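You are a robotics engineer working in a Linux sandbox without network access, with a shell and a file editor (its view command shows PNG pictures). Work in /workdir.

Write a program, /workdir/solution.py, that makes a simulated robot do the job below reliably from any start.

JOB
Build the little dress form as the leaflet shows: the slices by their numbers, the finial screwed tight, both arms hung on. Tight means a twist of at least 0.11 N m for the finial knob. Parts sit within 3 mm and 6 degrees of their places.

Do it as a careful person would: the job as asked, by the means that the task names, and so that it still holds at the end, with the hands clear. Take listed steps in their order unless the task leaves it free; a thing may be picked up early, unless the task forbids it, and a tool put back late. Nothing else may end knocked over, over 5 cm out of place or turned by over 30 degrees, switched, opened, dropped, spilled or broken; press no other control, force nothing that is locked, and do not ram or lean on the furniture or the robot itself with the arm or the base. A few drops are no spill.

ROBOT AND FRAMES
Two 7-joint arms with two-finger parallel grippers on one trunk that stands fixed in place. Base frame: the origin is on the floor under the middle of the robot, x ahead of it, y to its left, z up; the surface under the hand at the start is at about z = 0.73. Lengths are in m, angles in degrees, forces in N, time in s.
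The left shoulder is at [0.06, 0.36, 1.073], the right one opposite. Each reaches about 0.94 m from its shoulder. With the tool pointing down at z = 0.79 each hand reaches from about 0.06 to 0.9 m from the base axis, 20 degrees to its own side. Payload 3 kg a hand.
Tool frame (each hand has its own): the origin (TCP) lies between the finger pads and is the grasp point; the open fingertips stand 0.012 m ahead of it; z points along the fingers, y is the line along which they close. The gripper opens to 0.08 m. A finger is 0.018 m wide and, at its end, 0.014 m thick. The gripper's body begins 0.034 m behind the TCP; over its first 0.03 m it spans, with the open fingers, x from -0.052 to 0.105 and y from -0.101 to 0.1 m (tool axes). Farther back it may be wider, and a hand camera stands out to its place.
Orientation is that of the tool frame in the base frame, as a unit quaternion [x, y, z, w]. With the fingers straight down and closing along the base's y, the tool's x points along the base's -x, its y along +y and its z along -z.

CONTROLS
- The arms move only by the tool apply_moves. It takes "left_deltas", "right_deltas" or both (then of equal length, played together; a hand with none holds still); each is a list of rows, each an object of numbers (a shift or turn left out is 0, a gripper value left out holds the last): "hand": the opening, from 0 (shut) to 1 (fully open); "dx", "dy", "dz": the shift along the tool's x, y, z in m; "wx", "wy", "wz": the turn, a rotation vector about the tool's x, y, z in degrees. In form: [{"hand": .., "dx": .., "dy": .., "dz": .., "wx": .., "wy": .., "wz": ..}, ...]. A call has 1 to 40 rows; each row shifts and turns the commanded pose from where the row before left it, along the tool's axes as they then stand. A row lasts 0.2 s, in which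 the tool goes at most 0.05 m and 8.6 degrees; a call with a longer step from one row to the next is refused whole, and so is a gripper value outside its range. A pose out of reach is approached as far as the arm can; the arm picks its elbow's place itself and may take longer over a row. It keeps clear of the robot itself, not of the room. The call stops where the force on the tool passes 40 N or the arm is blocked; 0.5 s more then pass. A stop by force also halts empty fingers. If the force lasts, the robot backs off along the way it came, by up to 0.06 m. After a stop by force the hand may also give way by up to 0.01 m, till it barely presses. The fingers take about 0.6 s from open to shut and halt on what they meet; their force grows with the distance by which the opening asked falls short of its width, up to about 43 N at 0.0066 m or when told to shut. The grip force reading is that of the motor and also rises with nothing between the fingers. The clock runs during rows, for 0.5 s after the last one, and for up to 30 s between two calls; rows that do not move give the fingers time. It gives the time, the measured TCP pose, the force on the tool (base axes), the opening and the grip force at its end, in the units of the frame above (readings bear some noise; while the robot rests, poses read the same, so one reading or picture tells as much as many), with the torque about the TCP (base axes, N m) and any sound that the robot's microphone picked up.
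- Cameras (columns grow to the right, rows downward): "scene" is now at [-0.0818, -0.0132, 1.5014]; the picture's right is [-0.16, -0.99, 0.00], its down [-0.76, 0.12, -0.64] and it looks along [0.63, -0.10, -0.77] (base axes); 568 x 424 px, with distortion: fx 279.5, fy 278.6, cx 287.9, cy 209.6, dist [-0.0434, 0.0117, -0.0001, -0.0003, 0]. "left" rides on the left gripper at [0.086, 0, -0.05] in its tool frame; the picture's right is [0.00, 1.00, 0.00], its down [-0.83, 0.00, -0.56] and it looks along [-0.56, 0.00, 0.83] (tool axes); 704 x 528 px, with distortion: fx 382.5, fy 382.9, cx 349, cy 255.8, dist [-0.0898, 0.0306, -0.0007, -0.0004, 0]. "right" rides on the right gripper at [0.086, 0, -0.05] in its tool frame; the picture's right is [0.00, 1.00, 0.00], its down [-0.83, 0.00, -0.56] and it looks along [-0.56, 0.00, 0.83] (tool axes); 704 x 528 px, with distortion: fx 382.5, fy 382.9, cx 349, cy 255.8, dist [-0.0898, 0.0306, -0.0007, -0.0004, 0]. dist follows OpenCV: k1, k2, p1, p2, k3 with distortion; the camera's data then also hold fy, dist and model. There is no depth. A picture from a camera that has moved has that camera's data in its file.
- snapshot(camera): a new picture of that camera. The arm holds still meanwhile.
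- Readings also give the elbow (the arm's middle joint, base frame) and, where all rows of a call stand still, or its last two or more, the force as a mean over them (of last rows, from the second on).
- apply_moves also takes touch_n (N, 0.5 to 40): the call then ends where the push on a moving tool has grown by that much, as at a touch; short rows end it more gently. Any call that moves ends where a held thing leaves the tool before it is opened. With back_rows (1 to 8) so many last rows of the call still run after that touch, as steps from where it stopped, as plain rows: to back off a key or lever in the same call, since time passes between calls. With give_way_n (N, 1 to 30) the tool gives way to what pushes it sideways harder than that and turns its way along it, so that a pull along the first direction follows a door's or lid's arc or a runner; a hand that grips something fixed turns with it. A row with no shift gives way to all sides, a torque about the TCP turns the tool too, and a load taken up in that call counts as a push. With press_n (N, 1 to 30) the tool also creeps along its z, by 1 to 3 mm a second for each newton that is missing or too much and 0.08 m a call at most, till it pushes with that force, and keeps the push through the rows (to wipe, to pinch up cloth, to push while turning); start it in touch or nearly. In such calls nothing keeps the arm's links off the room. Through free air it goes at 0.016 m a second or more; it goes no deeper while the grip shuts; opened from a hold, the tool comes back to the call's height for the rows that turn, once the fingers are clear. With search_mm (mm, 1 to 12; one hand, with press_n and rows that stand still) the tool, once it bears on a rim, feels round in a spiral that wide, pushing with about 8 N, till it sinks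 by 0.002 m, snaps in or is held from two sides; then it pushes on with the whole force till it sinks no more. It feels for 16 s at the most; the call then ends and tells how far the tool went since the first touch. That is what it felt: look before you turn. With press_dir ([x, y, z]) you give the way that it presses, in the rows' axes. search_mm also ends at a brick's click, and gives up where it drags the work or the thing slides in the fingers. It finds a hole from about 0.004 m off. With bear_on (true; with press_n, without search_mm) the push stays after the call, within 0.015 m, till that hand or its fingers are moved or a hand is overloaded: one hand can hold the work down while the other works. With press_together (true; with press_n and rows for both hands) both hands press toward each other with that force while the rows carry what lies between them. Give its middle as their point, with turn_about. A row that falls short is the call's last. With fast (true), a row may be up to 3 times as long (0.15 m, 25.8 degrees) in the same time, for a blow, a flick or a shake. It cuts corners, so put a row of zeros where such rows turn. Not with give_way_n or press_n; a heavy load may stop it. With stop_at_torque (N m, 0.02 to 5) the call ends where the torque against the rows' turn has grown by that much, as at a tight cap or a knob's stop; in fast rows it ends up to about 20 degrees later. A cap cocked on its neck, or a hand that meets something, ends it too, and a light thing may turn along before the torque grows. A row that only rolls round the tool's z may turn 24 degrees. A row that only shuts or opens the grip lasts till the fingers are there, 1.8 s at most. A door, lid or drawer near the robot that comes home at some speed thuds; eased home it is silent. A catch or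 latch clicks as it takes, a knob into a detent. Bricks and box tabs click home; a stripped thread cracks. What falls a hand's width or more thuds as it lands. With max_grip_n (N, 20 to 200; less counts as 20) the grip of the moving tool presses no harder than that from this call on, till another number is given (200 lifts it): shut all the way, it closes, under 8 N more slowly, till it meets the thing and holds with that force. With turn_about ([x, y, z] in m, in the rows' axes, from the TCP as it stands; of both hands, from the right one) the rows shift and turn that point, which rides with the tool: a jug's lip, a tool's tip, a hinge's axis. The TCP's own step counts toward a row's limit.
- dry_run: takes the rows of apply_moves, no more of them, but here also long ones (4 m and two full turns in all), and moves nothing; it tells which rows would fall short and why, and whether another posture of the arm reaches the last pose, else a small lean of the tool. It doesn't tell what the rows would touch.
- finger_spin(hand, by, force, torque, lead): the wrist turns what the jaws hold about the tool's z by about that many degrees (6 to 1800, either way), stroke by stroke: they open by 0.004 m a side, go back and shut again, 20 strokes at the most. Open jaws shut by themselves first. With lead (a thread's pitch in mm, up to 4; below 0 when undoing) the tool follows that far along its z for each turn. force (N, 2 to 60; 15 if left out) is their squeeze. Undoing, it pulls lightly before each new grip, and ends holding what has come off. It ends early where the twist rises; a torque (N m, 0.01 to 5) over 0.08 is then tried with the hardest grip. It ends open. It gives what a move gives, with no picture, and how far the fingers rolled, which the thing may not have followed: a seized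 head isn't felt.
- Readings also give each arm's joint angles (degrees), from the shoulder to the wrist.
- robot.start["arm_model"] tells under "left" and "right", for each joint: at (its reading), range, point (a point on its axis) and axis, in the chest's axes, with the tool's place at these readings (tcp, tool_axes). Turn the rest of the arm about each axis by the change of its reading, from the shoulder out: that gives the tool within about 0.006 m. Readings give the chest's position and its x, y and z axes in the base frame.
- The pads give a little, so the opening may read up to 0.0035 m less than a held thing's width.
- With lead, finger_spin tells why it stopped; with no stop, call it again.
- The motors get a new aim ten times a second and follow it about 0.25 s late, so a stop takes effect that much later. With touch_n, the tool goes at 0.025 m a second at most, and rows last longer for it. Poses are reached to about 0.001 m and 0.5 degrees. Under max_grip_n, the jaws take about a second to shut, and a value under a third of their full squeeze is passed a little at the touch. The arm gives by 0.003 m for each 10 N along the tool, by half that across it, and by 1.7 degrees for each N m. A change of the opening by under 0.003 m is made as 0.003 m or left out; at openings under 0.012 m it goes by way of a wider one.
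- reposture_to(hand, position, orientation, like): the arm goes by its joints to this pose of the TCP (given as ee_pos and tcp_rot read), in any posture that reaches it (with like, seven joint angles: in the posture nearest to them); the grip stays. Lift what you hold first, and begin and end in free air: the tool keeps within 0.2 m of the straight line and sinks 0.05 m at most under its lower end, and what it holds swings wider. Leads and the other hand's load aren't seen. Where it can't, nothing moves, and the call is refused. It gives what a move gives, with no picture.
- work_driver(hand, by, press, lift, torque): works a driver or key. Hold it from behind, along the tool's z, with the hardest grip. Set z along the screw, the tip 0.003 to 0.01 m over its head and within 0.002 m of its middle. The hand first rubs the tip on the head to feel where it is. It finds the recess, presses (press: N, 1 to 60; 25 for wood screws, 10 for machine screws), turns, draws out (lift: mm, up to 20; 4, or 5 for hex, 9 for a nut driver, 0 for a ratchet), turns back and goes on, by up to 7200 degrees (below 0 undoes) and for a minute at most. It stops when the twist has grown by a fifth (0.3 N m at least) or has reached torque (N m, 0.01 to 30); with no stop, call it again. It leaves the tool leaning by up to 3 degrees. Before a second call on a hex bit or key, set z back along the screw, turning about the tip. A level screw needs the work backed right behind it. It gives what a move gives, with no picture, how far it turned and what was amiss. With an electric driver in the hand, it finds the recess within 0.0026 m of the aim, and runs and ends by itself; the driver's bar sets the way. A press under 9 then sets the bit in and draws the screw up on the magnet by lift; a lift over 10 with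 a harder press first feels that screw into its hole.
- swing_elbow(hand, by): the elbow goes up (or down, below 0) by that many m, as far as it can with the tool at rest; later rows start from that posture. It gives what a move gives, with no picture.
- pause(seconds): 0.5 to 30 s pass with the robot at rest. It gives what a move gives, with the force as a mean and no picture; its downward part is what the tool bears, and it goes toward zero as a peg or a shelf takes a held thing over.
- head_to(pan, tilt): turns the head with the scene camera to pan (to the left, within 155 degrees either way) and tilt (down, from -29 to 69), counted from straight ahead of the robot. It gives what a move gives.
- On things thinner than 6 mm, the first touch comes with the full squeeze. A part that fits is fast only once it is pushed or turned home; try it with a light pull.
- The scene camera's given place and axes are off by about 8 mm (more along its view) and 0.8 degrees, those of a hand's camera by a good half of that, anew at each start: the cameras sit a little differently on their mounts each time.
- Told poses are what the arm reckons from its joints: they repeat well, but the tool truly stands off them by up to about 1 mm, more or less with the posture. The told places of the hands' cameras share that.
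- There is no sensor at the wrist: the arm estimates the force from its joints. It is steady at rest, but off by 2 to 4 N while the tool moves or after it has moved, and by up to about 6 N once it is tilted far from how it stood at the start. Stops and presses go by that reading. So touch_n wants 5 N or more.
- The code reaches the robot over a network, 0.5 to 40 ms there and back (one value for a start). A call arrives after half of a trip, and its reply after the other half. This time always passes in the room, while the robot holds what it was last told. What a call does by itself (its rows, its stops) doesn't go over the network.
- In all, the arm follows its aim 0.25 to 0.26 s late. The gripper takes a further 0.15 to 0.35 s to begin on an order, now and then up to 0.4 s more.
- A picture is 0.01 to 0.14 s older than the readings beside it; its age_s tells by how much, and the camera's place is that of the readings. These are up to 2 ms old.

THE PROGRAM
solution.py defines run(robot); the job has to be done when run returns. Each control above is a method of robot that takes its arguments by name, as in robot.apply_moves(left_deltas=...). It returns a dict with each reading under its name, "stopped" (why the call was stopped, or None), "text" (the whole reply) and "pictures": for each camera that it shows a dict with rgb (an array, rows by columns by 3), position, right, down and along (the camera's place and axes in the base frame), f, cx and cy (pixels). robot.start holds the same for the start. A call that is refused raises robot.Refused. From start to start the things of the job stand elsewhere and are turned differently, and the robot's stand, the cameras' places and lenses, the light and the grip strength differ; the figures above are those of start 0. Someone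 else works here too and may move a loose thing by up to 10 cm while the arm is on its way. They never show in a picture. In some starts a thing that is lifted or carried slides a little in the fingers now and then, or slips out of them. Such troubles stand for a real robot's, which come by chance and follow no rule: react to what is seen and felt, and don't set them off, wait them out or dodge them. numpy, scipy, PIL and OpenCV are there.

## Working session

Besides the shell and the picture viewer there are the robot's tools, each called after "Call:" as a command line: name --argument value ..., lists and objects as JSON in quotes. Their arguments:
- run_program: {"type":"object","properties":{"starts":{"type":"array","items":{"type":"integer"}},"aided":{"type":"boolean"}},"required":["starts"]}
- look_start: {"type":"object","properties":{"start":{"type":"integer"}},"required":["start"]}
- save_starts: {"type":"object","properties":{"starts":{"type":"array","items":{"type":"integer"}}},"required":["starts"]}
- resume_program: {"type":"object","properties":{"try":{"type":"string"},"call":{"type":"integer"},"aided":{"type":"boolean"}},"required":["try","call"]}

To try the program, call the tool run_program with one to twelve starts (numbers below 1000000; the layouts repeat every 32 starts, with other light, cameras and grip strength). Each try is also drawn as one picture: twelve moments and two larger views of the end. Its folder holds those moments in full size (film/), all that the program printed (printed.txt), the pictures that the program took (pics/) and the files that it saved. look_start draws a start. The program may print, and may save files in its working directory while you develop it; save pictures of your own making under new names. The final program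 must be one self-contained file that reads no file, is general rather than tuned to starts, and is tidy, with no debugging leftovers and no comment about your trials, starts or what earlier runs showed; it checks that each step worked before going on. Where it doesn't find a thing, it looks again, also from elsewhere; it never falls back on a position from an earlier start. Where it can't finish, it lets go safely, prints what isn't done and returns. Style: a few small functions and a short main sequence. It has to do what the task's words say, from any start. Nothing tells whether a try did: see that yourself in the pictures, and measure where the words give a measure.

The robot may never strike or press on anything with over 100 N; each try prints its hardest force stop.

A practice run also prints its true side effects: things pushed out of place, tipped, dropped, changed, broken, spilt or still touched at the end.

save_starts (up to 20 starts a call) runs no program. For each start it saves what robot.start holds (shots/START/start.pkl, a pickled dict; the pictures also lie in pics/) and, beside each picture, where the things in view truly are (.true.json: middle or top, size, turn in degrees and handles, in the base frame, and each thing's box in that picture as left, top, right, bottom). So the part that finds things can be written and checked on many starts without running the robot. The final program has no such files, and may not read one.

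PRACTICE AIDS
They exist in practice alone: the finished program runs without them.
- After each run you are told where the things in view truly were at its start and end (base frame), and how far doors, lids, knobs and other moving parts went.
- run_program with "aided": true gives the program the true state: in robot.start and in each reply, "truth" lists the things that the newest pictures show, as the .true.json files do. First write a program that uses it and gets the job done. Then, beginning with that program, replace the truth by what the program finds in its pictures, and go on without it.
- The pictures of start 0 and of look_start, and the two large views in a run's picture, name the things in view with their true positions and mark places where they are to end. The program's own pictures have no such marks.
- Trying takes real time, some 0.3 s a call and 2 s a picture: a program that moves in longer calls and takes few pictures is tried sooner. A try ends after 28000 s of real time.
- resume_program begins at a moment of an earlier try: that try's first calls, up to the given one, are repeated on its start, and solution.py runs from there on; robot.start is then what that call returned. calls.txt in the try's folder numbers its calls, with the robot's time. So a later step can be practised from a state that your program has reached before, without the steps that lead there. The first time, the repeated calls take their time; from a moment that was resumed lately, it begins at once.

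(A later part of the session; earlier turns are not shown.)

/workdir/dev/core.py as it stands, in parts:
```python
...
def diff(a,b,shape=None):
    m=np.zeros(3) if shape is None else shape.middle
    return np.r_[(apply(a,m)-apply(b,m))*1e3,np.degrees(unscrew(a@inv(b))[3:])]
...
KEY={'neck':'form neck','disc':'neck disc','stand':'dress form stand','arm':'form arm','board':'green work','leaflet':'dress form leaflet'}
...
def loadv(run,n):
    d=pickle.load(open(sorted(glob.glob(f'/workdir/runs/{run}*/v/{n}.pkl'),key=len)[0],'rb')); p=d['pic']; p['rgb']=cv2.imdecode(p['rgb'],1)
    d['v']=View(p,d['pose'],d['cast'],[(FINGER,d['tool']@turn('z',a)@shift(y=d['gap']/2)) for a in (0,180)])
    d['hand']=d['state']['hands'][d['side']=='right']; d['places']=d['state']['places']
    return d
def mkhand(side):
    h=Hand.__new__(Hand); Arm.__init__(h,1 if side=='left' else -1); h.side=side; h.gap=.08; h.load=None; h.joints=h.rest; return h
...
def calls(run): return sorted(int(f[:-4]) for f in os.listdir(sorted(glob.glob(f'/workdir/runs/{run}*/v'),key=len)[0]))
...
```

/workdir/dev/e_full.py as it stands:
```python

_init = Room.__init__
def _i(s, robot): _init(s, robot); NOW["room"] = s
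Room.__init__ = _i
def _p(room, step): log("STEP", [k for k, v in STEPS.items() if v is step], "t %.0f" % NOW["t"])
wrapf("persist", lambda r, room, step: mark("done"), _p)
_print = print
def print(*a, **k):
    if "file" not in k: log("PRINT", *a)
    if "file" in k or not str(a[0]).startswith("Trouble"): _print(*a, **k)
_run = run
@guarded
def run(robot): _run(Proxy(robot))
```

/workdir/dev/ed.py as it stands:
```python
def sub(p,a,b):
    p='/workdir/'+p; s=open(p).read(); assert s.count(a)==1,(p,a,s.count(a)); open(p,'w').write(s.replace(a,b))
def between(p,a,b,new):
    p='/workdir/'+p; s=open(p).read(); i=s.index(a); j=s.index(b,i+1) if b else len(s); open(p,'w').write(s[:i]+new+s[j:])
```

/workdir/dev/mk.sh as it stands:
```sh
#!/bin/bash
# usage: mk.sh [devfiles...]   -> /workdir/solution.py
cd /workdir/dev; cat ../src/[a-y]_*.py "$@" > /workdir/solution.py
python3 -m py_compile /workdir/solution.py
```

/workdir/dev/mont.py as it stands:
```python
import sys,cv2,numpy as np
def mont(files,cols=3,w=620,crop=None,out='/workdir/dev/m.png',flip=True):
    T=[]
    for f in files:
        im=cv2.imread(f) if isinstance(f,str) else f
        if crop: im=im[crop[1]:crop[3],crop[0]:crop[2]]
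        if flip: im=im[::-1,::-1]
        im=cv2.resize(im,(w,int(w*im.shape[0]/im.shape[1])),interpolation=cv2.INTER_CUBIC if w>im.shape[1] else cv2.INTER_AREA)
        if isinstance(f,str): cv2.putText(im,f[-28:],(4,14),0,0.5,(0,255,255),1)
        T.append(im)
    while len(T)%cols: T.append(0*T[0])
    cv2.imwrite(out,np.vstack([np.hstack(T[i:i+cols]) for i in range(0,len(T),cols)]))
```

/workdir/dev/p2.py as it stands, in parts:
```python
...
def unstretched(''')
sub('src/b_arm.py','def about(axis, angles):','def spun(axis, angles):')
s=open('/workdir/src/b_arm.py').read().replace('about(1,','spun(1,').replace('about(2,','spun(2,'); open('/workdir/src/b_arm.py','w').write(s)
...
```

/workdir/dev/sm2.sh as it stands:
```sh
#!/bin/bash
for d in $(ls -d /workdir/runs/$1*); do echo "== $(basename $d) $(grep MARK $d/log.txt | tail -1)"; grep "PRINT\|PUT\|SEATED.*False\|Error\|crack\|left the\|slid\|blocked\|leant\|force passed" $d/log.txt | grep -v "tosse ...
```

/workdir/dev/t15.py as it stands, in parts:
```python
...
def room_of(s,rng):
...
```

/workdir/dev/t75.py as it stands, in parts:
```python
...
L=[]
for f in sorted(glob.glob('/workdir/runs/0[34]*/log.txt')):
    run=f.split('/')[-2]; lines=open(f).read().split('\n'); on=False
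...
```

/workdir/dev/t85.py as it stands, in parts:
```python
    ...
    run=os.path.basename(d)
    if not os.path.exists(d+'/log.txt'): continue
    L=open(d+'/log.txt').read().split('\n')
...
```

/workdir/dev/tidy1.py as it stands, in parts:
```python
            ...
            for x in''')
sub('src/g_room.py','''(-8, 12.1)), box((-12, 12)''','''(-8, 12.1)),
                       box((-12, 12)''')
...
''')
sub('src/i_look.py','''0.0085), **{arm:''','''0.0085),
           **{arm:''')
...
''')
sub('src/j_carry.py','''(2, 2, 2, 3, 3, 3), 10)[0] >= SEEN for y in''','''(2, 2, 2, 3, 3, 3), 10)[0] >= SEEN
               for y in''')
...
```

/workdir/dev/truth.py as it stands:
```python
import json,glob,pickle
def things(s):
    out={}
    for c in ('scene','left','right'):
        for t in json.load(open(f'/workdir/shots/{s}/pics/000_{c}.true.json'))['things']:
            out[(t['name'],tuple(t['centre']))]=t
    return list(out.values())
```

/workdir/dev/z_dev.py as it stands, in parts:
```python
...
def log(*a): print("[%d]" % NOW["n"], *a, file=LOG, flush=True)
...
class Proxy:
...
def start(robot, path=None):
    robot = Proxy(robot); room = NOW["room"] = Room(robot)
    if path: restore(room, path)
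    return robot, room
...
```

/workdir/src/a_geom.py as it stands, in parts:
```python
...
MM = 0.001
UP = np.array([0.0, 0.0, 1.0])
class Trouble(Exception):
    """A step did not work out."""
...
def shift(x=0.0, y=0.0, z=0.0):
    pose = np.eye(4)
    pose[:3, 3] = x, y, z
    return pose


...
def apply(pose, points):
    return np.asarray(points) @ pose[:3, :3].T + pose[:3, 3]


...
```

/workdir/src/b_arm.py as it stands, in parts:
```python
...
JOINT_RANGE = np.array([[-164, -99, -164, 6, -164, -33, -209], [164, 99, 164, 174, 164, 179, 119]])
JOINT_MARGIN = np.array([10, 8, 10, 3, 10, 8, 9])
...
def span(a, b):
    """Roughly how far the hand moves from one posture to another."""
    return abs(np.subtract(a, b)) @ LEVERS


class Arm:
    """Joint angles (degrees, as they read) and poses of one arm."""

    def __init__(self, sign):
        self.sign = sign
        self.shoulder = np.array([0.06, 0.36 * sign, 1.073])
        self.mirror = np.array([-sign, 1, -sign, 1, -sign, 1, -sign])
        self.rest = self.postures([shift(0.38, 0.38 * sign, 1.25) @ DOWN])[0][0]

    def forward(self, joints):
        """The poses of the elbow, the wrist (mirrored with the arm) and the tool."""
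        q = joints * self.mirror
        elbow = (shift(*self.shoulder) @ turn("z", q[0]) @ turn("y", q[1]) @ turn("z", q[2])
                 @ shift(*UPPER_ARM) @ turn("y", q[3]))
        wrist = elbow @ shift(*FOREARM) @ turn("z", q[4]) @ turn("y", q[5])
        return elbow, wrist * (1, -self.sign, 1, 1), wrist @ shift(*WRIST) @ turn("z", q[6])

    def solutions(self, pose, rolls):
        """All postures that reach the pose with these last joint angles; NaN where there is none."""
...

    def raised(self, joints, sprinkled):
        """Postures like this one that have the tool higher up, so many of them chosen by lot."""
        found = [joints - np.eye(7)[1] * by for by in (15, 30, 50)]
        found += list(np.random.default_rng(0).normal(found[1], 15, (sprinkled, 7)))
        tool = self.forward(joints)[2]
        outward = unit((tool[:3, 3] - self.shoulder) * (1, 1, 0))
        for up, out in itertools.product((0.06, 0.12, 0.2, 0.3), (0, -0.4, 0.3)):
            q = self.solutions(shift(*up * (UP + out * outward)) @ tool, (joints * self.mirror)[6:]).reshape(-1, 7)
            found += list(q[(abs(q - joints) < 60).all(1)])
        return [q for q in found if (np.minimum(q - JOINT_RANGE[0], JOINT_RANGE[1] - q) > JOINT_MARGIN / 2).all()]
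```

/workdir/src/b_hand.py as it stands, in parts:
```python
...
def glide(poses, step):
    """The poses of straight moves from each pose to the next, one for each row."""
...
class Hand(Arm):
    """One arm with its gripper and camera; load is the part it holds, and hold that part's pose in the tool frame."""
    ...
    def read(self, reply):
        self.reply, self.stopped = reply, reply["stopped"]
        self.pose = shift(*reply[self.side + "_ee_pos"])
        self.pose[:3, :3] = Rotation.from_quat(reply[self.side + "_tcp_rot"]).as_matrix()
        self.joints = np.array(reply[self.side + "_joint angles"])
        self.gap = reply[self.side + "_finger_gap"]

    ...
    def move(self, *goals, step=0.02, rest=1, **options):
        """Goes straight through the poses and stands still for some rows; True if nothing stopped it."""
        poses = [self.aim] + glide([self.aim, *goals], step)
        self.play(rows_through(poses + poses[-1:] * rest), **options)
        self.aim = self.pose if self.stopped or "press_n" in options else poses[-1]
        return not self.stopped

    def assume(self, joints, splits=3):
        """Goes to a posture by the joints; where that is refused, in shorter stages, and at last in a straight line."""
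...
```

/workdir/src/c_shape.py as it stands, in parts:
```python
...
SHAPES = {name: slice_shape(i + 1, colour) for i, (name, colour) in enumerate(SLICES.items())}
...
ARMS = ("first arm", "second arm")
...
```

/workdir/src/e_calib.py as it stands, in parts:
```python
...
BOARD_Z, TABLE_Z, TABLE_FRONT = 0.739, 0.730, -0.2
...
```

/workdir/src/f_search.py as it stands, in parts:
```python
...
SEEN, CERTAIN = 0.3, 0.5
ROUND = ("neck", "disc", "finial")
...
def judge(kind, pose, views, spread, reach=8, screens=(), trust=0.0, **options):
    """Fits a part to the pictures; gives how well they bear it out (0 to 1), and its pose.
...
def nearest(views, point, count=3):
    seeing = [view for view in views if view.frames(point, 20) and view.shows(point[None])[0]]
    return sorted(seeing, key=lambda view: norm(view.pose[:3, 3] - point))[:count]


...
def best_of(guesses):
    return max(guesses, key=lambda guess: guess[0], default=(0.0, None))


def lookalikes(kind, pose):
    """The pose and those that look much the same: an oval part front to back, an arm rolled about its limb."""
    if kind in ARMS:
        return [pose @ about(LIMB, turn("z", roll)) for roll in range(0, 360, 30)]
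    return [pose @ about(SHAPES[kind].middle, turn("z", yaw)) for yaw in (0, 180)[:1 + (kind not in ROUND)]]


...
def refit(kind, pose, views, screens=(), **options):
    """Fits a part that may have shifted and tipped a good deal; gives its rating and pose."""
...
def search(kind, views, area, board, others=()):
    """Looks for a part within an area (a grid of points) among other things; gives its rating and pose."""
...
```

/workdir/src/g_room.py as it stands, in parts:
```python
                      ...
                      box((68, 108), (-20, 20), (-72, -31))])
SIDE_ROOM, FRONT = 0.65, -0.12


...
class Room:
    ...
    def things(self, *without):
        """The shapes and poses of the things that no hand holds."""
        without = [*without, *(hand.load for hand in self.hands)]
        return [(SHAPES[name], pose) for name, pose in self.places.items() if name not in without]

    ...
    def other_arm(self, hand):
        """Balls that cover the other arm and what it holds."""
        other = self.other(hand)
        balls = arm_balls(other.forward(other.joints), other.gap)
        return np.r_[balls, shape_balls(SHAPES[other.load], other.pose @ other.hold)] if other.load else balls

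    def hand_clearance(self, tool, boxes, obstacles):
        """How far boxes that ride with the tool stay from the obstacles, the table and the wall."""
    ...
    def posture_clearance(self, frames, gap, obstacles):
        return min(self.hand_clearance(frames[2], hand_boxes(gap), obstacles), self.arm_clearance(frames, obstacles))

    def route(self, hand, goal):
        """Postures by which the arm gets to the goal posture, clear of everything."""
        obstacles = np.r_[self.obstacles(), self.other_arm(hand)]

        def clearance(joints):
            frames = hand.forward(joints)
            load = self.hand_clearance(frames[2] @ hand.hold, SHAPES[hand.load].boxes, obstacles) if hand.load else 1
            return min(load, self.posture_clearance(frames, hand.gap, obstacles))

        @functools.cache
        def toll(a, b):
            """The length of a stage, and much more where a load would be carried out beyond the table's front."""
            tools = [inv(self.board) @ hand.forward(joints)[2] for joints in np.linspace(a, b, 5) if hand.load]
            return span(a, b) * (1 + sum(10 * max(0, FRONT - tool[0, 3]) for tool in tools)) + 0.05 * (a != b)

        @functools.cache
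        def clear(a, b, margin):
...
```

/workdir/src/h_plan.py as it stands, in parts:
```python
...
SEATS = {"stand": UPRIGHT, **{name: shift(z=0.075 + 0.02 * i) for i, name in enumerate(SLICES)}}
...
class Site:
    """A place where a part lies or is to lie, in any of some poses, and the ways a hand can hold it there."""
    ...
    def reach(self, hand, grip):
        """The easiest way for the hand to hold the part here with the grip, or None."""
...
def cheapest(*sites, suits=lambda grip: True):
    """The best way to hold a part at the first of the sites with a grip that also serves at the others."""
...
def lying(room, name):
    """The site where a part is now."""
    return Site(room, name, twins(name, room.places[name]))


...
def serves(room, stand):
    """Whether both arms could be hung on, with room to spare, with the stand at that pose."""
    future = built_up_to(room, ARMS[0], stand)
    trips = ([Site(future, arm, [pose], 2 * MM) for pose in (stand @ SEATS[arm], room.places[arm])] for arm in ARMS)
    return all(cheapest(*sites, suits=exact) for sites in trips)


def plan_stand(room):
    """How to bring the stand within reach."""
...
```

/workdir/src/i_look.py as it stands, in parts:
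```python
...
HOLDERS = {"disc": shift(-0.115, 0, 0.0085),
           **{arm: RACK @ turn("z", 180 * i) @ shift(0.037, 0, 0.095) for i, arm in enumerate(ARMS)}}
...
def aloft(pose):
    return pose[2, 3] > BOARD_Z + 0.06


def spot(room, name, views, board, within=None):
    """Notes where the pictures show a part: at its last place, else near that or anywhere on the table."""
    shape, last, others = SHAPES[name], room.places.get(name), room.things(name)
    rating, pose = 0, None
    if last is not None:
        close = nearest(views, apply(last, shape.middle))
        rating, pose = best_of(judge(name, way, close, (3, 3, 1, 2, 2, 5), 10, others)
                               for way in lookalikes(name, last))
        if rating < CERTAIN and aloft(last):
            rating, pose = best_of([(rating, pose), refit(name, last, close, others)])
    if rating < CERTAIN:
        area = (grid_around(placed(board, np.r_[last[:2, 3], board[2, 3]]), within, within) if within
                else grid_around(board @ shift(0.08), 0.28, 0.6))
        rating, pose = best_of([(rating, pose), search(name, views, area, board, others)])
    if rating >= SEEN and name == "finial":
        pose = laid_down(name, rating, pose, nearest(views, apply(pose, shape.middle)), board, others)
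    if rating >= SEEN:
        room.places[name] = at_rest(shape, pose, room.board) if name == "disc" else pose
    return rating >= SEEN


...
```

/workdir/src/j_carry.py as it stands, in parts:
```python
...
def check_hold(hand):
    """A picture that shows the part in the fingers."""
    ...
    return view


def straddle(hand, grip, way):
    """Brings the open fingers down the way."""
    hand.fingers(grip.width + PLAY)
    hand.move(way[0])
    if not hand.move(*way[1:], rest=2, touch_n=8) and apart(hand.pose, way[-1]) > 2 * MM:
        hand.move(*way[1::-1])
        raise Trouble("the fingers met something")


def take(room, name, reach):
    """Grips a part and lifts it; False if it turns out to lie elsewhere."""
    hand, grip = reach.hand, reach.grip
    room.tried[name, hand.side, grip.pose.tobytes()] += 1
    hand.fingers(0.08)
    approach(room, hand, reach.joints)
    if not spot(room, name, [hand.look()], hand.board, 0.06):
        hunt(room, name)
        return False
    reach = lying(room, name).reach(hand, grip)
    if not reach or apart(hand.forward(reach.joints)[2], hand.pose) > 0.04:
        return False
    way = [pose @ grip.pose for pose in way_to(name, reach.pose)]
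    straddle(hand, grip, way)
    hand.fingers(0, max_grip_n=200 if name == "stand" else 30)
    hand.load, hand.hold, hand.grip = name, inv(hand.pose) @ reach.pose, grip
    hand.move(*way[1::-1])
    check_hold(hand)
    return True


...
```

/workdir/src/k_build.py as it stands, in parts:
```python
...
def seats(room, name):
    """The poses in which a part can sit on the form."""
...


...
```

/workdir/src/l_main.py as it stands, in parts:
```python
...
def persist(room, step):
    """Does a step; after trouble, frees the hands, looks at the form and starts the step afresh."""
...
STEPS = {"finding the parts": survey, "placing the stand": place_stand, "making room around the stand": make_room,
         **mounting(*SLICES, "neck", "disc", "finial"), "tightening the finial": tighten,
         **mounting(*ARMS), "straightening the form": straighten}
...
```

View /workdir/dev/m.png

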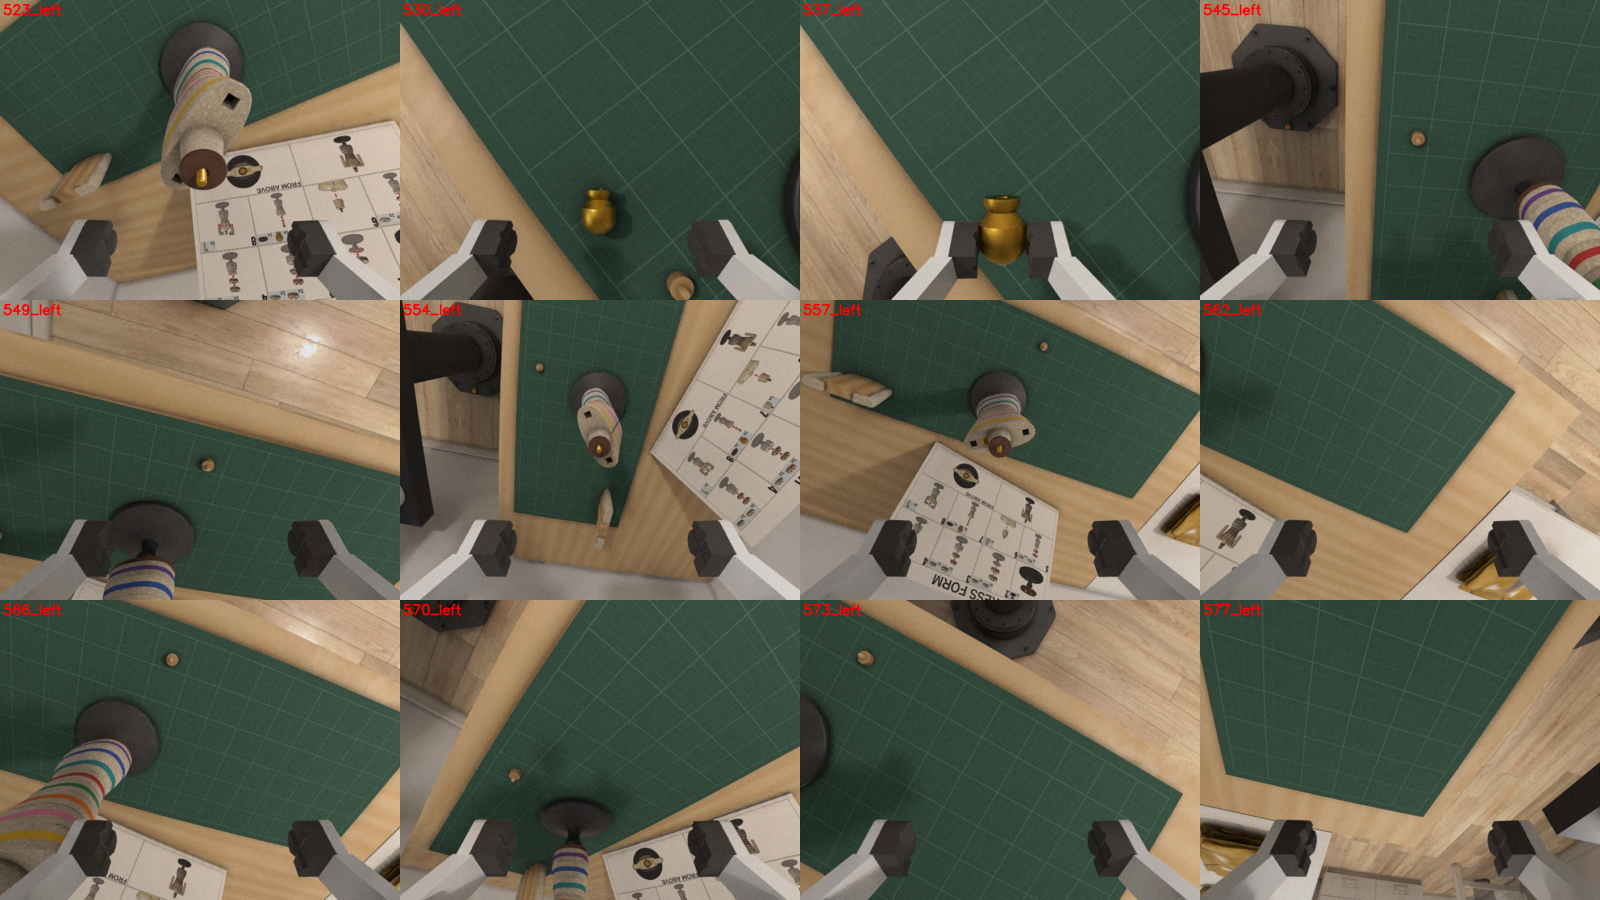

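```bash
cd /workdir/dev; cat e10.py; grep -l "left the tool" ../runs/0[34]*/log.txt | wc -l; cat > t86.py <<'E'
from core import *
import re
for d in sorted(glob.glob('/workdir/runs/0[34]*')):
    run=os.path.basename(d)
    if not os.path.exists(d+'/log.txt'): continue
    L=open(d+'/log.txt').read().split('\n'); num=lambda l:int(l[1:l.index(']')])
    if any('tossed' in l for l in L): continue
    C=calls(run) if os.path.exists(d+'/v') else []
    for i,l in enumerate(L):
        if 'left the tool' in l and 'ASSUME' not in l and l.startswith('['):
            n=num(l); before=[c for c in C if c<n]; after=[c for c in C if c>n]
            if not before or not after: continue
            try: b,a=loadv(run,before[-1]),loadv(run,after[0])
            except Exception as e: print(run,n,'ERR',e); continue
            held=[h for h in b['state']['hands'] if h['load']]
            if not held: print(run,n,'?'); continue
            h=held[0]; name=h['load']; B=b['state']['board']; loc=lambda p:apply(inv(B),np.array(p))*100
            af=' '.join(L[i+1:i+4]); m=re.search(r'ASSUME FAIL from \[(.*?)\] want \[(.*?)\] got \[(.*?)\]',af)
            arm=mkhand(h['side']); s=''
            if m:
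                q0,q1,q=[np.array(x.split(),float) for x in m.groups()]; P=[loc(arm.forward(x)[2][:3,3]) for x in (q0,q,q1)]
                s='from %s stop %s to %s'%tuple(p.round() for p in P)
            else: s='in '+l.split()[1]+' at %s'%loc(a['places'][name][:3,3]).round() if name in a['places'] else ''
            end=None
            for c in after[:14]:
                t=[t for t in loadv(run,c)['truth'] if t['name'].startswith(KEY.get('arm' if name in ARMS else name,name))]
                if name in ARMS: t=[x for x in t if x['centre'][2]<0.78]
                if t: end=loc(t[0]['centre']); break
            print(run,n,name,s,'END',None if end is None else end.round())
E
python3 t86.py
```

```text
_fit_on = fit_on; TOSSED = set(); RNG = [None]
def fit_on(room, hand):
    name = hand.load
    if RNG[0] is None: RNG[0] = np.random.default_rng(int(abs(room.board[0, 3]) * 1e6))
    rng = RNG[0]
    if name not in TOSSED and (TOSSED.add(name) or rng.uniform() < (0.4 if name in SLICES else 0.9)):
        reach = Site(room, name, seats(room, name), -MM).reach(hand, hand.grip)
        if reach:
            park(room, room.other(hand)); path = [hand.joints] + room.route(hand, reach.joints)
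            d = np.r_[0, np.cumsum([span(a, b) for a, b in zip(path, path[1:])])]; at = rng.uniform(0.05, 0.85) * d[-1]
            for q in [q for q, s in zip(path[1:], d[1:]) if s < at] + [np.array([np.interp(at, d, c) for c in np.array(path).T])]:
                for via in np.linspace(hand.joints, q, int(np.max(abs(q - hand.joints) / STRIDES)) + 2)[1:]: hand.assume(via)
            log("PRINT TOSS", name, apply(inv(room.board), hand.pose[:3, 3]) * 1e3, "from stand %.0f" % (1e3 * norm((hand.pose - room.places["stand"])[:2, 3])))
            hand.fingers(0.08); room.robot.pause(seconds=2)
            raise Trouble("tossed")
    return _fit_on(room, hand)
14
037_start3 83 hem from [  5. -20.   8.] stop [  8. -23.  28.] to [  8. -23.  28.] END [  9. -24.   1.]
039_start11 436 disc from [-9.  5. 18.] stop [ 0.  4. 29.] to [ 9. -3. 46.] END [-1.  8.  0.]
039_start5 278 rib from [18. 47. 27.] stop [11. 13. 26.] to [ 1. -2. 25.] END [10. 12.  1.]
039_start5 658 second arm from [ 16. -44.  34.] stop [ 16. -28.  35.] to [ 15. -24.  36.] END [ 19. -26.   1.]
043_start19 350 neck from [-13.  12.   6.] stop [-10.  16.  42.] to [-10.  16.  42.] END [-6. 18.  1.]
044_start29 93 ?
044_start29 409 shoulder from [-15. -38.   8.] stop [  2. -25.  19.] to [  4. -21.  23.] END [  3. -25.   1.]
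045_start20 439 neck from [ -5. -18.  38.] stop [ -5. -15.  35.] to [ -4. -12.  33.] END [ -2. -14.   1.]
045_start26 452 finial from [-10.  -3.  12.] stop [-4. -0. 22.] to [-2.  0. 26.] END [-6.  8.  1.]
045_start26 491 finial from [-6.  8.  6.] stop [-9. -6. 26.] to [-9. -7. 29.] END [-14. -13.   1.]
045_start5 350 shoulder from [-13. -38.   8.] stop [ -0. -26.  18.] to [  3. -20.  25.] END [  1. -27.   1.]
046_start39 138 belly from [ -1. -39.  12.] stop [  0. -35.  13.] to [  2. -26.  16.] END [  0. -37.   1.]
046_start45 64 ?
046_start45 558 finial from [  2. -16.   6.] stop [  8. -15.  38.] to [  8. -15.  39.] END [ 20. -26.   0.]
048_start43 299 midriff from [ -9. -27.  23.] stop [  0. -18.  22.] to [  2. -16.  22.] END [  1. -17.   1.]
048_start43 679 second arm from [ 12. -24.  33.] stop [  9. -15.  37.] to [ 1. -5. 41.] END [  7. -12.   1.]
049_start34 470 finial from [-16.  -3.   6.] stop [-12.   1.  29.] to [-12.   1.  39.] END [-2. 12.  1.]
```

```bash
cd /workdir/dev; python3 - <<'E'
from ed import *
between('src/i_look.py','def spot(','    if rating < CERTAIN:\n        area','''def spot(room, name, views, board, within=None):
    """Notes where the pictures show a part: at its last place or on its holder, else nearby or anywhere on the table."""
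    shape, last, others = SHAPES[name], room.places.get(name), room.things(name)
    rating, pose = 0, None
    for known in (last, room.board @ HOLDERS[name] if name in HOLDERS else None):
        if known is not None and rating < CERTAIN:
            close = nearest(views, apply(known, shape.middle))
            fits = [judge(name, way, close, (3, 3, 1, 2, 2, 5), 10, others) for way in lookalikes(name, known)]
            if best_of(fits)[0] < CERTAIN and aloft(known):
                fits.append(refit(name, known, close, others))
            rating, pose = best_of([(rating, pose), *fits])
''')
sub('src/i_look.py','''at its last place or on its holder, else nearby or anywhere on the table."""''','''at its last place or on its holder, else nearby or all over the table."""''')
sub('src/i_look.py','''at its last place or on its holder, else nearby or all over the table."""''','''where it was or on its holder, else nearby or anywhere on the table."""''')
sub('src/b_arm.py','''    def raised(self''','''    def akin(self, joints, tool):
        """The postures much like this one that have the tool at another pose."""
        q = self.solutions(tool, (joints * self.mirror)[6:]).reshape(-1, 7)
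        return list(filter(in_range, q[(abs(q - joints) < 60).all(1)]))

    def raised(self''')
sub('src/b_arm.py','''            q = self.solutions(shift(*up * (UP + out * outward)) @ tool, (joints * self.mirror)[6:]).reshape(-1, 7)
            found += list(q[(abs(q - joints) < 60).all(1)])
        return [q for q in found if (np.minimum(q - JOINT_RANGE[0], JOINT_RANGE[1] - q) > JOINT_MARGIN / 2).all()]
''','''            found += self.akin(joints, shift(*up * (UP + out * outward)) @ tool)
        return list(filter(in_range, found))
''')
sub('src/b_arm.py','''class Arm:''','''def in_range(joints):
    return (np.minimum(joints - JOINT_RANGE[0], JOINT_RANGE[1] - joints) > JOINT_MARGIN / 2).all()


class Arm:''')
sub('src/g_room.py','''SIDE_ROOM, FRONT = 0.65, -0.12
''','''SIDE_ROOM = 0.65
''')
sub('src/g_room.py','''    def route(self, hand, goal):''','''    def peril(self, name, tool):
        """How far beyond the table's front a part could roll if it fell from the tool."""
        x, _, height = apply(inv(self.board), tool[:3, 3])
        return max(0, TABLE_FRONT - x + 0.06 + height * (0.4 if name in ROUND else 0.1))

    def route(self, hand, goal):''')
sub('src/g_room.py','''            """The length of a stage, and much more where a load would be carried out beyond the table's front."""
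            tools = [inv(self.board) @ hand.forward(joints)[2] for joints in np.linspace(a, b, 5) if hand.load]
            return span(a, b) * (1 + sum(10 * max(0, FRONT - tool[0, 3]) for tool in tools)) + 0.05 * (a != b)
''','''            """The length of a stage, and much more where a load could fall off the table."""
            perils = [self.peril(hand.load, hand.forward(joints)[2]) for joints in np.linspace(a, b, 5) if hand.load]
            return span(a, b) * (1 + 10 * sum(perils)) + 0.05 * (a != b)
''')
sub('src/j_carry.py','''def take(room, name, reach):''','''def draw_in(room, hand):
    """Brings a part that can roll in from the table's front while it is still low."""
    depth, obstacles = apply(inv(room.board), hand.aim[:3, 3])[0], np.r_[room.obstacles(), room.other_arm(hand)]
    for goal, aside in itertools.product((0, -0.04), (0, 0.05, -0.05, 0.1, -0.1, 0.15, -0.15, 0.2, -0.2)):
        tool = room.board @ shift(goal - depth, aside, 0.01) @ inv(room.board) @ hand.aim
        for joints in hand.akin(hand.joints, tool) if depth < goal - 0.03 else ():
            if min(room.clearance(hand, q, obstacles) for q in np.linspace(hand.joints, joints, 10)[2:]) > 0.02:
                return hand.assume(joints)


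def take(room, name, reach):''')
sub('src/j_carry.py','''    hand.move(*way[1::-1])
    check_hold(hand)
    return True
''','''    hand.move(*way[1::-1])
    check_hold(hand)
    if name in ROUND:
        draw_in(room, hand)
    return True
''')
sub('src/g_room.py','''    def peril(self''','''    def clearance(self, hand, joints, obstacles):
        """How far an arm in some posture, and what it holds, stay from everything."""
        frames = hand.forward(joints)
        load = self.hand_clearance(frames[2] @ hand.hold, SHAPES[hand.load].boxes, obstacles) if hand.load else 1
        return min(load, self.posture_clearance(frames, hand.gap, obstacles))

    def peril(self''')
sub('src/g_room.py','''        obstacles = np.r_[self.obstacles(), self.other_arm(hand)]

        def clearance(joints):
            frames = hand.forward(joints)
            load = self.hand_clearance(frames[2] @ hand.hold, SHAPES[hand.load].boxes, obstacles) if hand.load else 1
            return min(load, self.posture_clearance(frames, hand.gap, obstacles))
''','''        clearance = functools.partial(self.clearance, hand, obstacles=np.r_[self.obstacles(), self.other_arm(hand)])
''')
E
cat t15.py | head -60
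```

```text
from core import *
from truth import things
def room_of(s,rng):
    T=things(s); R=mkroom(); b=tr(T,'board')[0]
    B=shift(*b['centre'][:2],BOARD_Z)@turn('z',wrap(b['yaw'],90)); R.board=B; R.floor=BOARD_Z
    lf=tr(T,'leaflet'); R.places['leaflet']=shift(*lf[0]['centre'][:2],TABLE_Z)@turn('z',wrap(lf[0]['yaw'],90)) if lf else B@shift(.31,0,-.009)
    R.places['rack']=B@shift(.1,-.355)@turn('z',90)
    for i,a in enumerate(ARMS): R.places[a]=R.places['rack']@turn('z',180*i)@shift(.037,0,.095)
    for n in ['stand']+list(SLICES)+['neck','disc','finial']:
        t=tr(T,n)
        if not t: continue
        t=t[0]; rest=turn('y',t['tilt']) if t['tilt']>60 else np.eye(4)
        R.places[n]=settled(SHAPES[n],shift(*t['centre'])@turn('z',rng.uniform(0,360) if t['tilt']>60 else t['yaw'])@rest@shift(*-SHAPES[n].middle),B)
    R.places['disc']=B@shift(-.115,0,.0085)
    return R
def desc(r): 
    z=(r.pose@r.grip.pose); return '%s w%.0f t%.0f'%(r.hand.side[0],r.grip.width*1e3,np.degrees(np.arcsin(z[2,0])))
def carry(R,r,g,n):
    h=r.hand; R.route(h,r.joints); h.joints=r.joints; h.load=n; h.hold=inv(r.grip.pose); h.gap=r.grip.width
    try: R.route(h,g.joints); h.load=None; h.gap=.08; R.places[n]=g.pose; h.joints=g.joints; R.route(h,h.rest)
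    finally: h.joints=h.rest; h.load=None; h.gap=.08
if __name__=='__main__':
  for s in [int(a) for a in sys.argv[1:]] or range(32):
    R=room_of(s,np.random.default_rng(s)); o=[]; t0=time.time(); S=R.places['stand']
    if not serves(R,S):
        try: r=plan_stand(R); g=r[1].pose; o.append('STAND %s %s'%(diff(g,S)[[0,1,5]].round(),desc(r[0]))); carry(R,*r,'stand'); S=g
        except Trouble as e: o.append(str(e))
    for n in list(SEATS)[1:]:
        if n not in R.places: o.append(n+' unseen'); continue
        F=built_up_to(R,n,S)
        try:
            if not cheapest(lying(F,n)):
                r=plan_stopover(R,n,Site(F,n,seats(F,n))); o.append('PRE %s %s'%(n,desc(r[0]))); carry(R,*r,n)
        except Trouble as e: o.append('PRE %s FAIL %s'%(n,e))
    for n in list(SEATS)[1:]:
        if n in R.places:
          try:
            d=''; G=Site(R,n,seats(R,n)); r=cheapest(lying(R,n),G,suits=exact)
            if not r:
                r=plan_stopover(R,n,G); d=desc(r[0])+' => '; carry(R,*r,n); r=cheapest(lying(R,n),G,suits=exact)
            carry(R,*r,n); d+=desc(r[0])
            if '=>' in d: o.append('%s %s'%(n[:4],d))
          except (Trouble,TypeError) as e: o.append('%s FAIL %s %s'%(n,e,R.places[n][:3,3]))
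        R.places[n]=S@SEATS[n]
        if n=='finial' and not cheapest(lying(R,n),suits=lambda g:g.cost==0): o.append('NO SPIN')
        if n in('finial',ARMS[1]) and not cheapest(lying(R,'neck')): o.append('NO NECK')
    print(s,'%.0fs'%(time.time()-t0),' | '.join(o),flush=True)
```

```bash
cd /workdir/dev; python3 - <<'E'
from ed import *
between('src/j_carry.py','def draw_in','\n\n\ndef take','''def draw_in(room, hand):
    """Brings a part that can roll in from the table's front while it is still low."""
    depth, obstacles = apply(inv(room.board), hand.aim[:3, 3])[0], np.r_[room.obstacles(), room.other_arm(hand)]
    margin = np.clip(room.clearance(hand, hand.joints, obstacles) - MM, 5 * MM, 0.02)
    for goal, aside in itertools.product((0, -0.04), sorted(np.linspace(-0.2, 0.2, 9), key=abs)):
        tool = room.board @ shift(goal - depth, aside, 0.01) @ inv(room.board) @ hand.aim
        for joints in hand.akin(hand.joints, tool) if depth < goal - 0.03 else ():
            if all(room.clearance(hand, q, obstacles) > margin for q in np.linspace(hand.joints, joints, 15)):
                return hand.assume(joints)''')
E
cat > t87.py <<'E'
from t15 import *
import t15
def profile(R,h,path):
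    Q=np.concatenate([np.linspace(a,b,int(span(a,b)/.01)+2) for a,b in zip(path,path[1:])]); P=np.array([apply(inv(R.board),h.forward(q)[2][:3,3]) for q in Q])
    d=norm(np.diff(P,axis=0),axis=1); per=np.array([R.peril(h.load,h.forward(q)[2]) for q in Q])[1:]
    return 'L%.0f per%.1f/%.0f'%(100*d.sum(),100*(per@d)/d.sum(),100*per.max())
for s in [int(a) for a in sys.argv[1:]] or range(32):
    R=room_of(s,np.random.default_rng(s)); o=[]; S=R.places['stand']
    if not serves(R,S): S=plan_stand(R)[1].pose
    R.places['stand']=S
    for n in list(SEATS)[1:]:
        if n in ('disc','finial') and n in R.places:
            r=cheapest(lying(R,n),Site(R,n,seats(R,n)),suits=exact)
            if r:
                r,g=r; h=r.hand; h.load=n; h.hold=inv(r.grip.pose); h.gap=r.grip.width; t=''
                for mode in (0,1):
                    h.joints=r.joints; h.aim=h.pose=h.forward(r.joints)[2]; path=[h.joints]
                    def assume(q): h.joints=q; path.append(q)
                    h.assume=assume
                    if mode: draw_in(R,h); t+=' =>'+'D'*(len(path)-1)
                    try: path+=R.route(h,g.joints); t+=' '+profile(R,h,path)
                    except Trouble: t+=' NOWAY'
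                o.append('%s x%.0f%s'%(n[:3],100*apply(inv(R.board),r.pose[:3,3])[0],t)); h.load=None; h.gap=.08; h.joints=h.rest
        R.places[n]=S@SEATS[n]
    print(s,'stand x%.0f'%(100*apply(inv(R.board),S[:3,3])[0]),' | '.join(o),flush=True)
E
(timeout 560 python3 t87.py $(seq 0 15) > a.txt 2>&1 & timeout 560 python3 t87.py $(seq 16 31) > b.txt 2>&1; wait); cat a.txt b.txt
```

```text
0 stand x2 dis x-12 L60 per3.4/8 => L60 per3.4/8 | fin x-18 L53 per6.2/13 =>D L65 per0.5/7
1 stand x7 dis x-12 L66 per2.5/8 =>D L63 per0.0/0 | fin x-15 L64 per0.4/5 =>D L66 per0.3/5
2 stand x4 dis x-12 L46 per2.7/8 => L46 per2.7/8 | fin x-16 L51 per3.0/8 => L51 per3.0/8
3 stand x5 dis x-12 L67 per1.6/5 =>D L65 per0.0/0 | fin x-1 L48 per0.0/0 => L48 per0.0/0
4 stand x-0 dis x-12 L43 per4.2/9 => L43 per4.2/9 | fin x-13 L56 per0.2/1 =>D L111 per0.0/1
5 stand x2 dis x-12 L41 per1.8/5 =>D L60 per0.0/0 | fin x1 L41 per0.0/0 => L41 per0.0/0
6 stand x1 dis x-12 L52 per3.2/6 =>D L63 per0.0/0
7 stand x-1 dis x-12 L41 per2.6/5 =>D L67 per0.0/0 | fin x-7 L138 per10.5/24 =>D L57 per0.0/1
8 stand x-1 dis x-12 L42 per4.0/8 =>D L75 per0.0/0 | fin x-15 L45 per6.9/11 =>D L81 per0.0/2
9 stand x-0 dis x-12 L42 per3.7/8 => L42 per3.7/8 | fin x0 L65 per0.0/1 => L65 per0.0/1
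10 stand x3 dis x-12 L64 per2.1/5 =>D L60 per0.0/0 | fin x-14 L68 per1.4/5 =>D L72 per0.0/1
11 stand x10 dis x-12 L49 per1.1/5 =>D L79 per0.0/0 | fin x-3 L47 per0.0/0 => L47 per0.0/0
12 stand x-3 dis x-12 L68 per6.8/11 =>D L81 per0.1/2 | fin x-16 L72 per9.7/14 => L72 per9.7/14
13 stand x5 dis x-12 L43 per1.3/5 =>D L62 per0.0/0 | fin x1 L56 per0.0/0 => L56 per0.0/0
14 stand x4 dis x-12 L43 per1.0/4 =>D L59 per0.0/0
15 stand x2 dis x-12 L59 per2.1/5 =>D L63 per0.0/0 | fin x-15 L47 per4.6/7 => L47 per4.6/7
16 stand x2 dis x-12 L65 per3.7/8 => L65 per3.7/8 | fin x28 L86 per0.0/0 => L86 per0.0/0
17 stand x1 dis x-12 L42 per3.5/8 => L42 per3.5/8 | fin x-14 L66 per0.4/2 =>D L87 per0.0/2
18 stand x2 dis x-12 L45 per2.9/8 =>D L71 per0.0/0 | fin x-12 L61 per0.2/2 =>D L56 per0.0/2
19 stand x6 dis x-12 L43 per0.5/2 =>D L72 per0.0/0 | fin x13 L59 per0.0/0 => L59 per0.0/0
20 stand x2 dis x-12 L44 per3.3/8 => L44 per3.3/8
21 stand x2 dis x-12 L44 per3.2/8 =>D L69 per0.0/1 | fin x-3 L38 per0.0/0 => L38 per0.0/0
22 stand x2 dis x-12 L45 per3.1/8 => L45 per3.1/8 | fin x-14 L76 per1.2/5 =>D L74 per0.2/4
23 stand x1 dis x-12 L43 per3.5/8 => L43 per3.5/8 | fin x-13 L97 per0.3/3 =>D L51 per0.1/2
24 stand x-0 dis x-12 L69 per3.7/9 =>D L71 per0.0/0 | fin x12 L43 per0.0/0 => L43 per0.0/0
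25 stand x-1 dis x-12 L44 per4.4/9 => L44 per4.4/9
26 stand x7 dis x-12 L44 per0.5/2 =>D L58 per0.0/0 | fin x-7 L63 per0.2/2 =>D L83 per1.3/8
27 stand x8 dis x-12 L66 per0.3/2 =>D L76 per0.0/0 | fin x-14 L53 per1.8/6 =>D L80 per0.1/3
28 stand x0 dis x-12 L42 per3.7/8 => L42 per3.7/8 | fin x-7 L54 per0.5/4 =>D L55 per0.1/1
29 stand x7 dis x-12 L64 per0.3/2 =>D L82 per0.0/0 | fin x9 L53 per0.0/0 => L53 per0.0/0
30 stand x2 dis x-12 L43 per3.3/8 => L43 per3.3/8 | fin x-14 L62 per0.1/2 =>D L60 per0.0/2
31 stand x1 dis x-12 L42 per3.5/8 => L42 per3.5/8 | fin x-17 L70 per6.6/9 =>D L72 per0.1/4
```

```bash
cd /workdir/dev; python3 - <<'E'
from ed import *
sub('src/j_carry.py','itertools.product((0, -0.04), sorted(np.linspace(-0.2, 0.2, 9), key=abs))','itertools.product((0, -0.04, -0.08), sorted(np.linspace(-0.25, 0.25, 11), key=abs))')
E
(timeout 560 python3 t87.py 0 2 4 9 12 15 16 > a.txt 2>&1 & timeout 560 python3 t87.py 17 20 22 23 25 26 28 > b.txt 2>&1; wait); cat a.txt b.txt
```

```text
0 stand x2 dis x-12 L60 per3.4/8 => L60 per3.4/8 | fin x-18 L53 per6.2/13 =>D L65 per0.5/7
2 stand x4 dis x-12 L46 per2.7/8 => L46 per2.7/8 | fin x-16 L51 per3.0/8 => L51 per3.0/8
4 stand x-0 dis x-12 L43 per4.2/9 => L43 per4.2/9 | fin x-13 L56 per0.2/1 =>D L111 per0.0/1
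9 stand x-0 dis x-12 L42 per3.7/8 => L42 per3.7/8 | fin x0 L65 per0.0/1 => L65 per0.0/1
12 stand x-3 dis x-12 L68 per6.8/11 =>D L81 per0.1/2 | fin x-16 L72 per9.7/14 => L72 per9.7/14
15 stand x2 dis x-12 L59 per2.1/5 =>D L63 per0.0/0 | fin x-15 L47 per4.6/7 =>D L73 per3.1/6
16 stand x2 dis x-12 L65 per3.7/8 => L65 per3.7/8 | fin x28 L86 per0.0/0 => L86 per0.0/0
17 stand x1 dis x-12 L42 per3.5/8 =>D L54 per0.0/0 | fin x-14 L66 per0.4/2 =>D L87 per0.0/2
20 stand x2 dis x-12 L44 per3.3/8 =>D L50 per0.1/2
22 stand x2 dis x-12 L45 per3.1/8 =>D L63 per0.6/5 | fin x-14 L76 per1.2/5 =>D L74 per0.2/4
23 stand x1 dis x-12 L43 per3.5/8 => L43 per3.5/8 | fin x-13 L97 per0.3/3 =>D L51 per0.1/2
25 stand x-1 dis x-12 L44 per4.4/9 => L44 per4.4/9
26 stand x7 dis x-12 L44 per0.5/2 =>D L58 per0.0/0 | fin x-7 L63 per0.2/2 =>D L83 per1.3/8
28 stand x0 dis x-12 L42 per3.7/8 => L42 per3.7/8 | fin x-7 L54 per0.5/4 =>D L55 per0.1/1
```

```bash
cd /workdir/dev; cat > e13.py <<'E'

_straddle = straddle; DROPS = {}
def straddle(hand, grip, way): _straddle(hand, grip, way); NOW["way"] = way
_fingers = Hand.fingers
def _f(hand, gap, **k):
    _fingers(hand, gap, **k)
    name = NOW.get("taking")
    if gap == 0 and k.get("max_grip_n") == 30 and name and DROPS.get(name):
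        NOW["taking"] = None; h = DROPS[name].pop(0); w = NOW["way"]
        path = glide([w[2], w[1], w[0]], 1e-3); goal = min(path, key=lambda p: abs((p - w[2])[2, 3] - h * MM))
        hand.move(*([w[1]] if h > 23 else []), goal); _fingers(hand, grip_w[0] + 6 * MM); log("PRINT TOSS", name, h); hand.robot.pause(seconds=1)
        hand.move(w[0]); _fingers(hand, 0); hand.load, hand.hold, hand.grip = name, inv(w[2]) @ grip_w[2], grip_w[1]
        check_hold(hand); log("PRINT still held"); raise Trouble("tossed")
Hand.fingers = _f
_take = take; grip_w = [0, 0, 0]
def take(room, name, reach):
    NOW["taking"] = name; grip_w[:] = reach.grip.width, reach.grip, reach.pose
    try: return _take(room, name, reach)
    finally: NOW["taking"] = None
ATTEMPTS = 9
@guarded
def run(robot):
    path, first, drops = open("/workdir/dev/resume.txt").read().split("\n")[:3]; DROPS.update(eval(drops))
    if robot.start["time"] == 0: return _run(Proxy(robot))
    robot, room = start(robot, "/workdir/runs/" + path)
    if room.bare_stand is None: room.bare_stand = inv(room.board) @ room.places["stand"]
    for step in list(STEPS)[list(STEPS).index(first):]: persist(room, STEPS[step])
    persist(room, stand_clear); print("The dress form is built.")
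E
grep "STEP" ../runs/049_start47/log.txt | tail -8; grep "STEP" ../runs/049_start34/log.txt | tail -8; ./mk.sh z_dev.py e_full.py e13.py
```

```text
[361] STEP ['mounting the neck'] t 505
[405] STEP ['mounting the disc'] t 579
[439] STEP ['mounting the finial'] t 625
[480] STEP ['tightening the finial'] t 685
[497] STEP ['mounting the first arm'] t 863
[554] STEP ['mounting the second arm'] t 950
[602] STEP ['straightening the form'] t 1031
[609] STEP [] t 1044
[361] STEP ['mounting the neck'] t 524
[418] STEP ['mounting the disc'] t 626
[453] STEP ['mounting the finial'] t 672
[527] STEP ['tightening the finial'] t 788
[545] STEP ['mounting the first arm'] t 970
[603] STEP ['mounting the second arm'] t 1115
[667] STEP ['straightening the form'] t 1251
[689] STEP [] t 1283
```

```bash
cd /workdir/dev; cat > resume.txt <<'E'
049_start47/state_405.pkl
mounting the disc
{"disc":[6,20,40],"finial":[30],"first arm":[10,19,30],"second arm":[14,22,42]}
E
```

```text
(no output)
```

Call:
resume_program --try "049_start47" --call 405 --aided true

```text
start 47: the program ran to its end; ended at 1743 s after 704 calls; force stops 0; side effects: none; picture: runs/051_start47/film.png
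truly, at the start (base frame, m): dress form stand middle [0.541, -0.047, 0.78], turned 0.0 degrees; hem slice middle [0.64, -0.312, 0.753], turned -15.0 degrees; hip slice middle [0.414, 0.164, 0.753], turned 177.0 degrees; belly slice middle [0.552, -0.477, 0.753], turned -122.0 degrees; waist slice middle [0.661, 0.07, 0.753], turned -53.0 degrees; midriff slice middle [0.455, -0.344, 0.753], turned -130.0 degrees; rib slice middle [0.689, 0.277, 0.752], turned -173.0 degrees; bust slice middle [0.532, 0.091, 0.753], turned -18.0 degrees; shoulder slice middle [0.401, -0.477, 0.754], turned -19.0 degrees; form neck middle [0.656, 0.205, 0.759], turned 16.0 degrees; neck disc middle [0.406, -0.105, 0.749], turned -90.0 degrees; form arm middle [0.623, -0.509, 0.797], turned -90.0 degrees; form arm middle [0.622, -0.409, 0.797], turned 90.0 degrees; finial knob middle [0.368, -0.031, 0.75], turned 25.0 degrees; green work board middle [0.521, -0.104, 0.782], turned -90.0 degrees; dress form leaflet middle [0.839, -0.06, 0.863], turned -86.0 degrees
truly, at the end (base frame, m): dress form stand middle [0.541, -0.047, 0.78], turned 0.0 degrees; hem slice middle [0.541, -0.045, 0.828], turned 0.0 degrees; hip slice middle [0.541, -0.045, 0.848], turned -2.0 degrees; belly slice middle [0.541, -0.045, 0.868], turned -2.0 degrees; waist slice middle [0.541, -0.047, 0.888], turned -2.0 degrees; midriff slice middle [0.541, -0.049, 0.908], turned -1.0 degrees; rib slice middle [0.541, -0.051, 0.927], turned -1.0 degrees; bust slice middle [0.541, -0.051, 0.947], turned 0.0 degrees; shoulder slice middle [0.541, -0.047, 0.968], turned 0.0 degrees; form neck middle [0.54, -0.047, 0.993], turned -2.0 degrees; neck disc middle [0.54, -0.047, 1.002], turned -89.0 degrees;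 form arm middle [0.491, -0.047, 0.936], turned -180.0 degrees; form arm middle [0.59, -0.047, 0.936], turned 0.0 degrees; finial knob middle [0.54, -0.047, 1.019], turned 112.0 degrees
The dress form is built.
```

```bash
cd /workdir/dev; ./sm2.sh 051; grep -A12 "TOSS" ../runs/051_start47/log.txt | grep "TOSS\|search\|refit" | cut -c1-150
```

```text
== 051_start47 [1109] MARK done real 2576
[418] TOSS disc 6;[423] the disc is not in the fingers;[451] TOSS disc 20;[456] the disc is not in the fingers;[494] TOSS disc 40;[499] the disc is not in the fingers;[578] TOSS finial 30;[583] the finial is not in the fingers;[707] TOSS first arm 10;[712] the first arm is not in the fingers;[752] TOSS first arm 19;[757] the first arm is not in the fingers;[804] TOSS first arm 30;[809] the first arm is not in the fingers;[919] TOSS second arm 14;[924] the second arm is not in the fingers;[964] TOSS second arm 22;[969] the second arm is not in the fingers;[1017] TOSS second arm 42;[1022] the second arm is not in the fingers;[1109] The dress form is built.;
[418] PRINT TOSS disc 6
[451] PRINT TOSS disc 20
[494] PRINT TOSS disc 40
[578] PRINT TOSS finial 30
[707] PRINT TOSS first arm 10
[752] PRINT TOSS first arm 19
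[804] PRINT TOSS first arm 30
[919] PRINT TOSS second arm 14
[964] PRINT TOSS second arm 22
[1017] PRINT TOSS second arm 42
```

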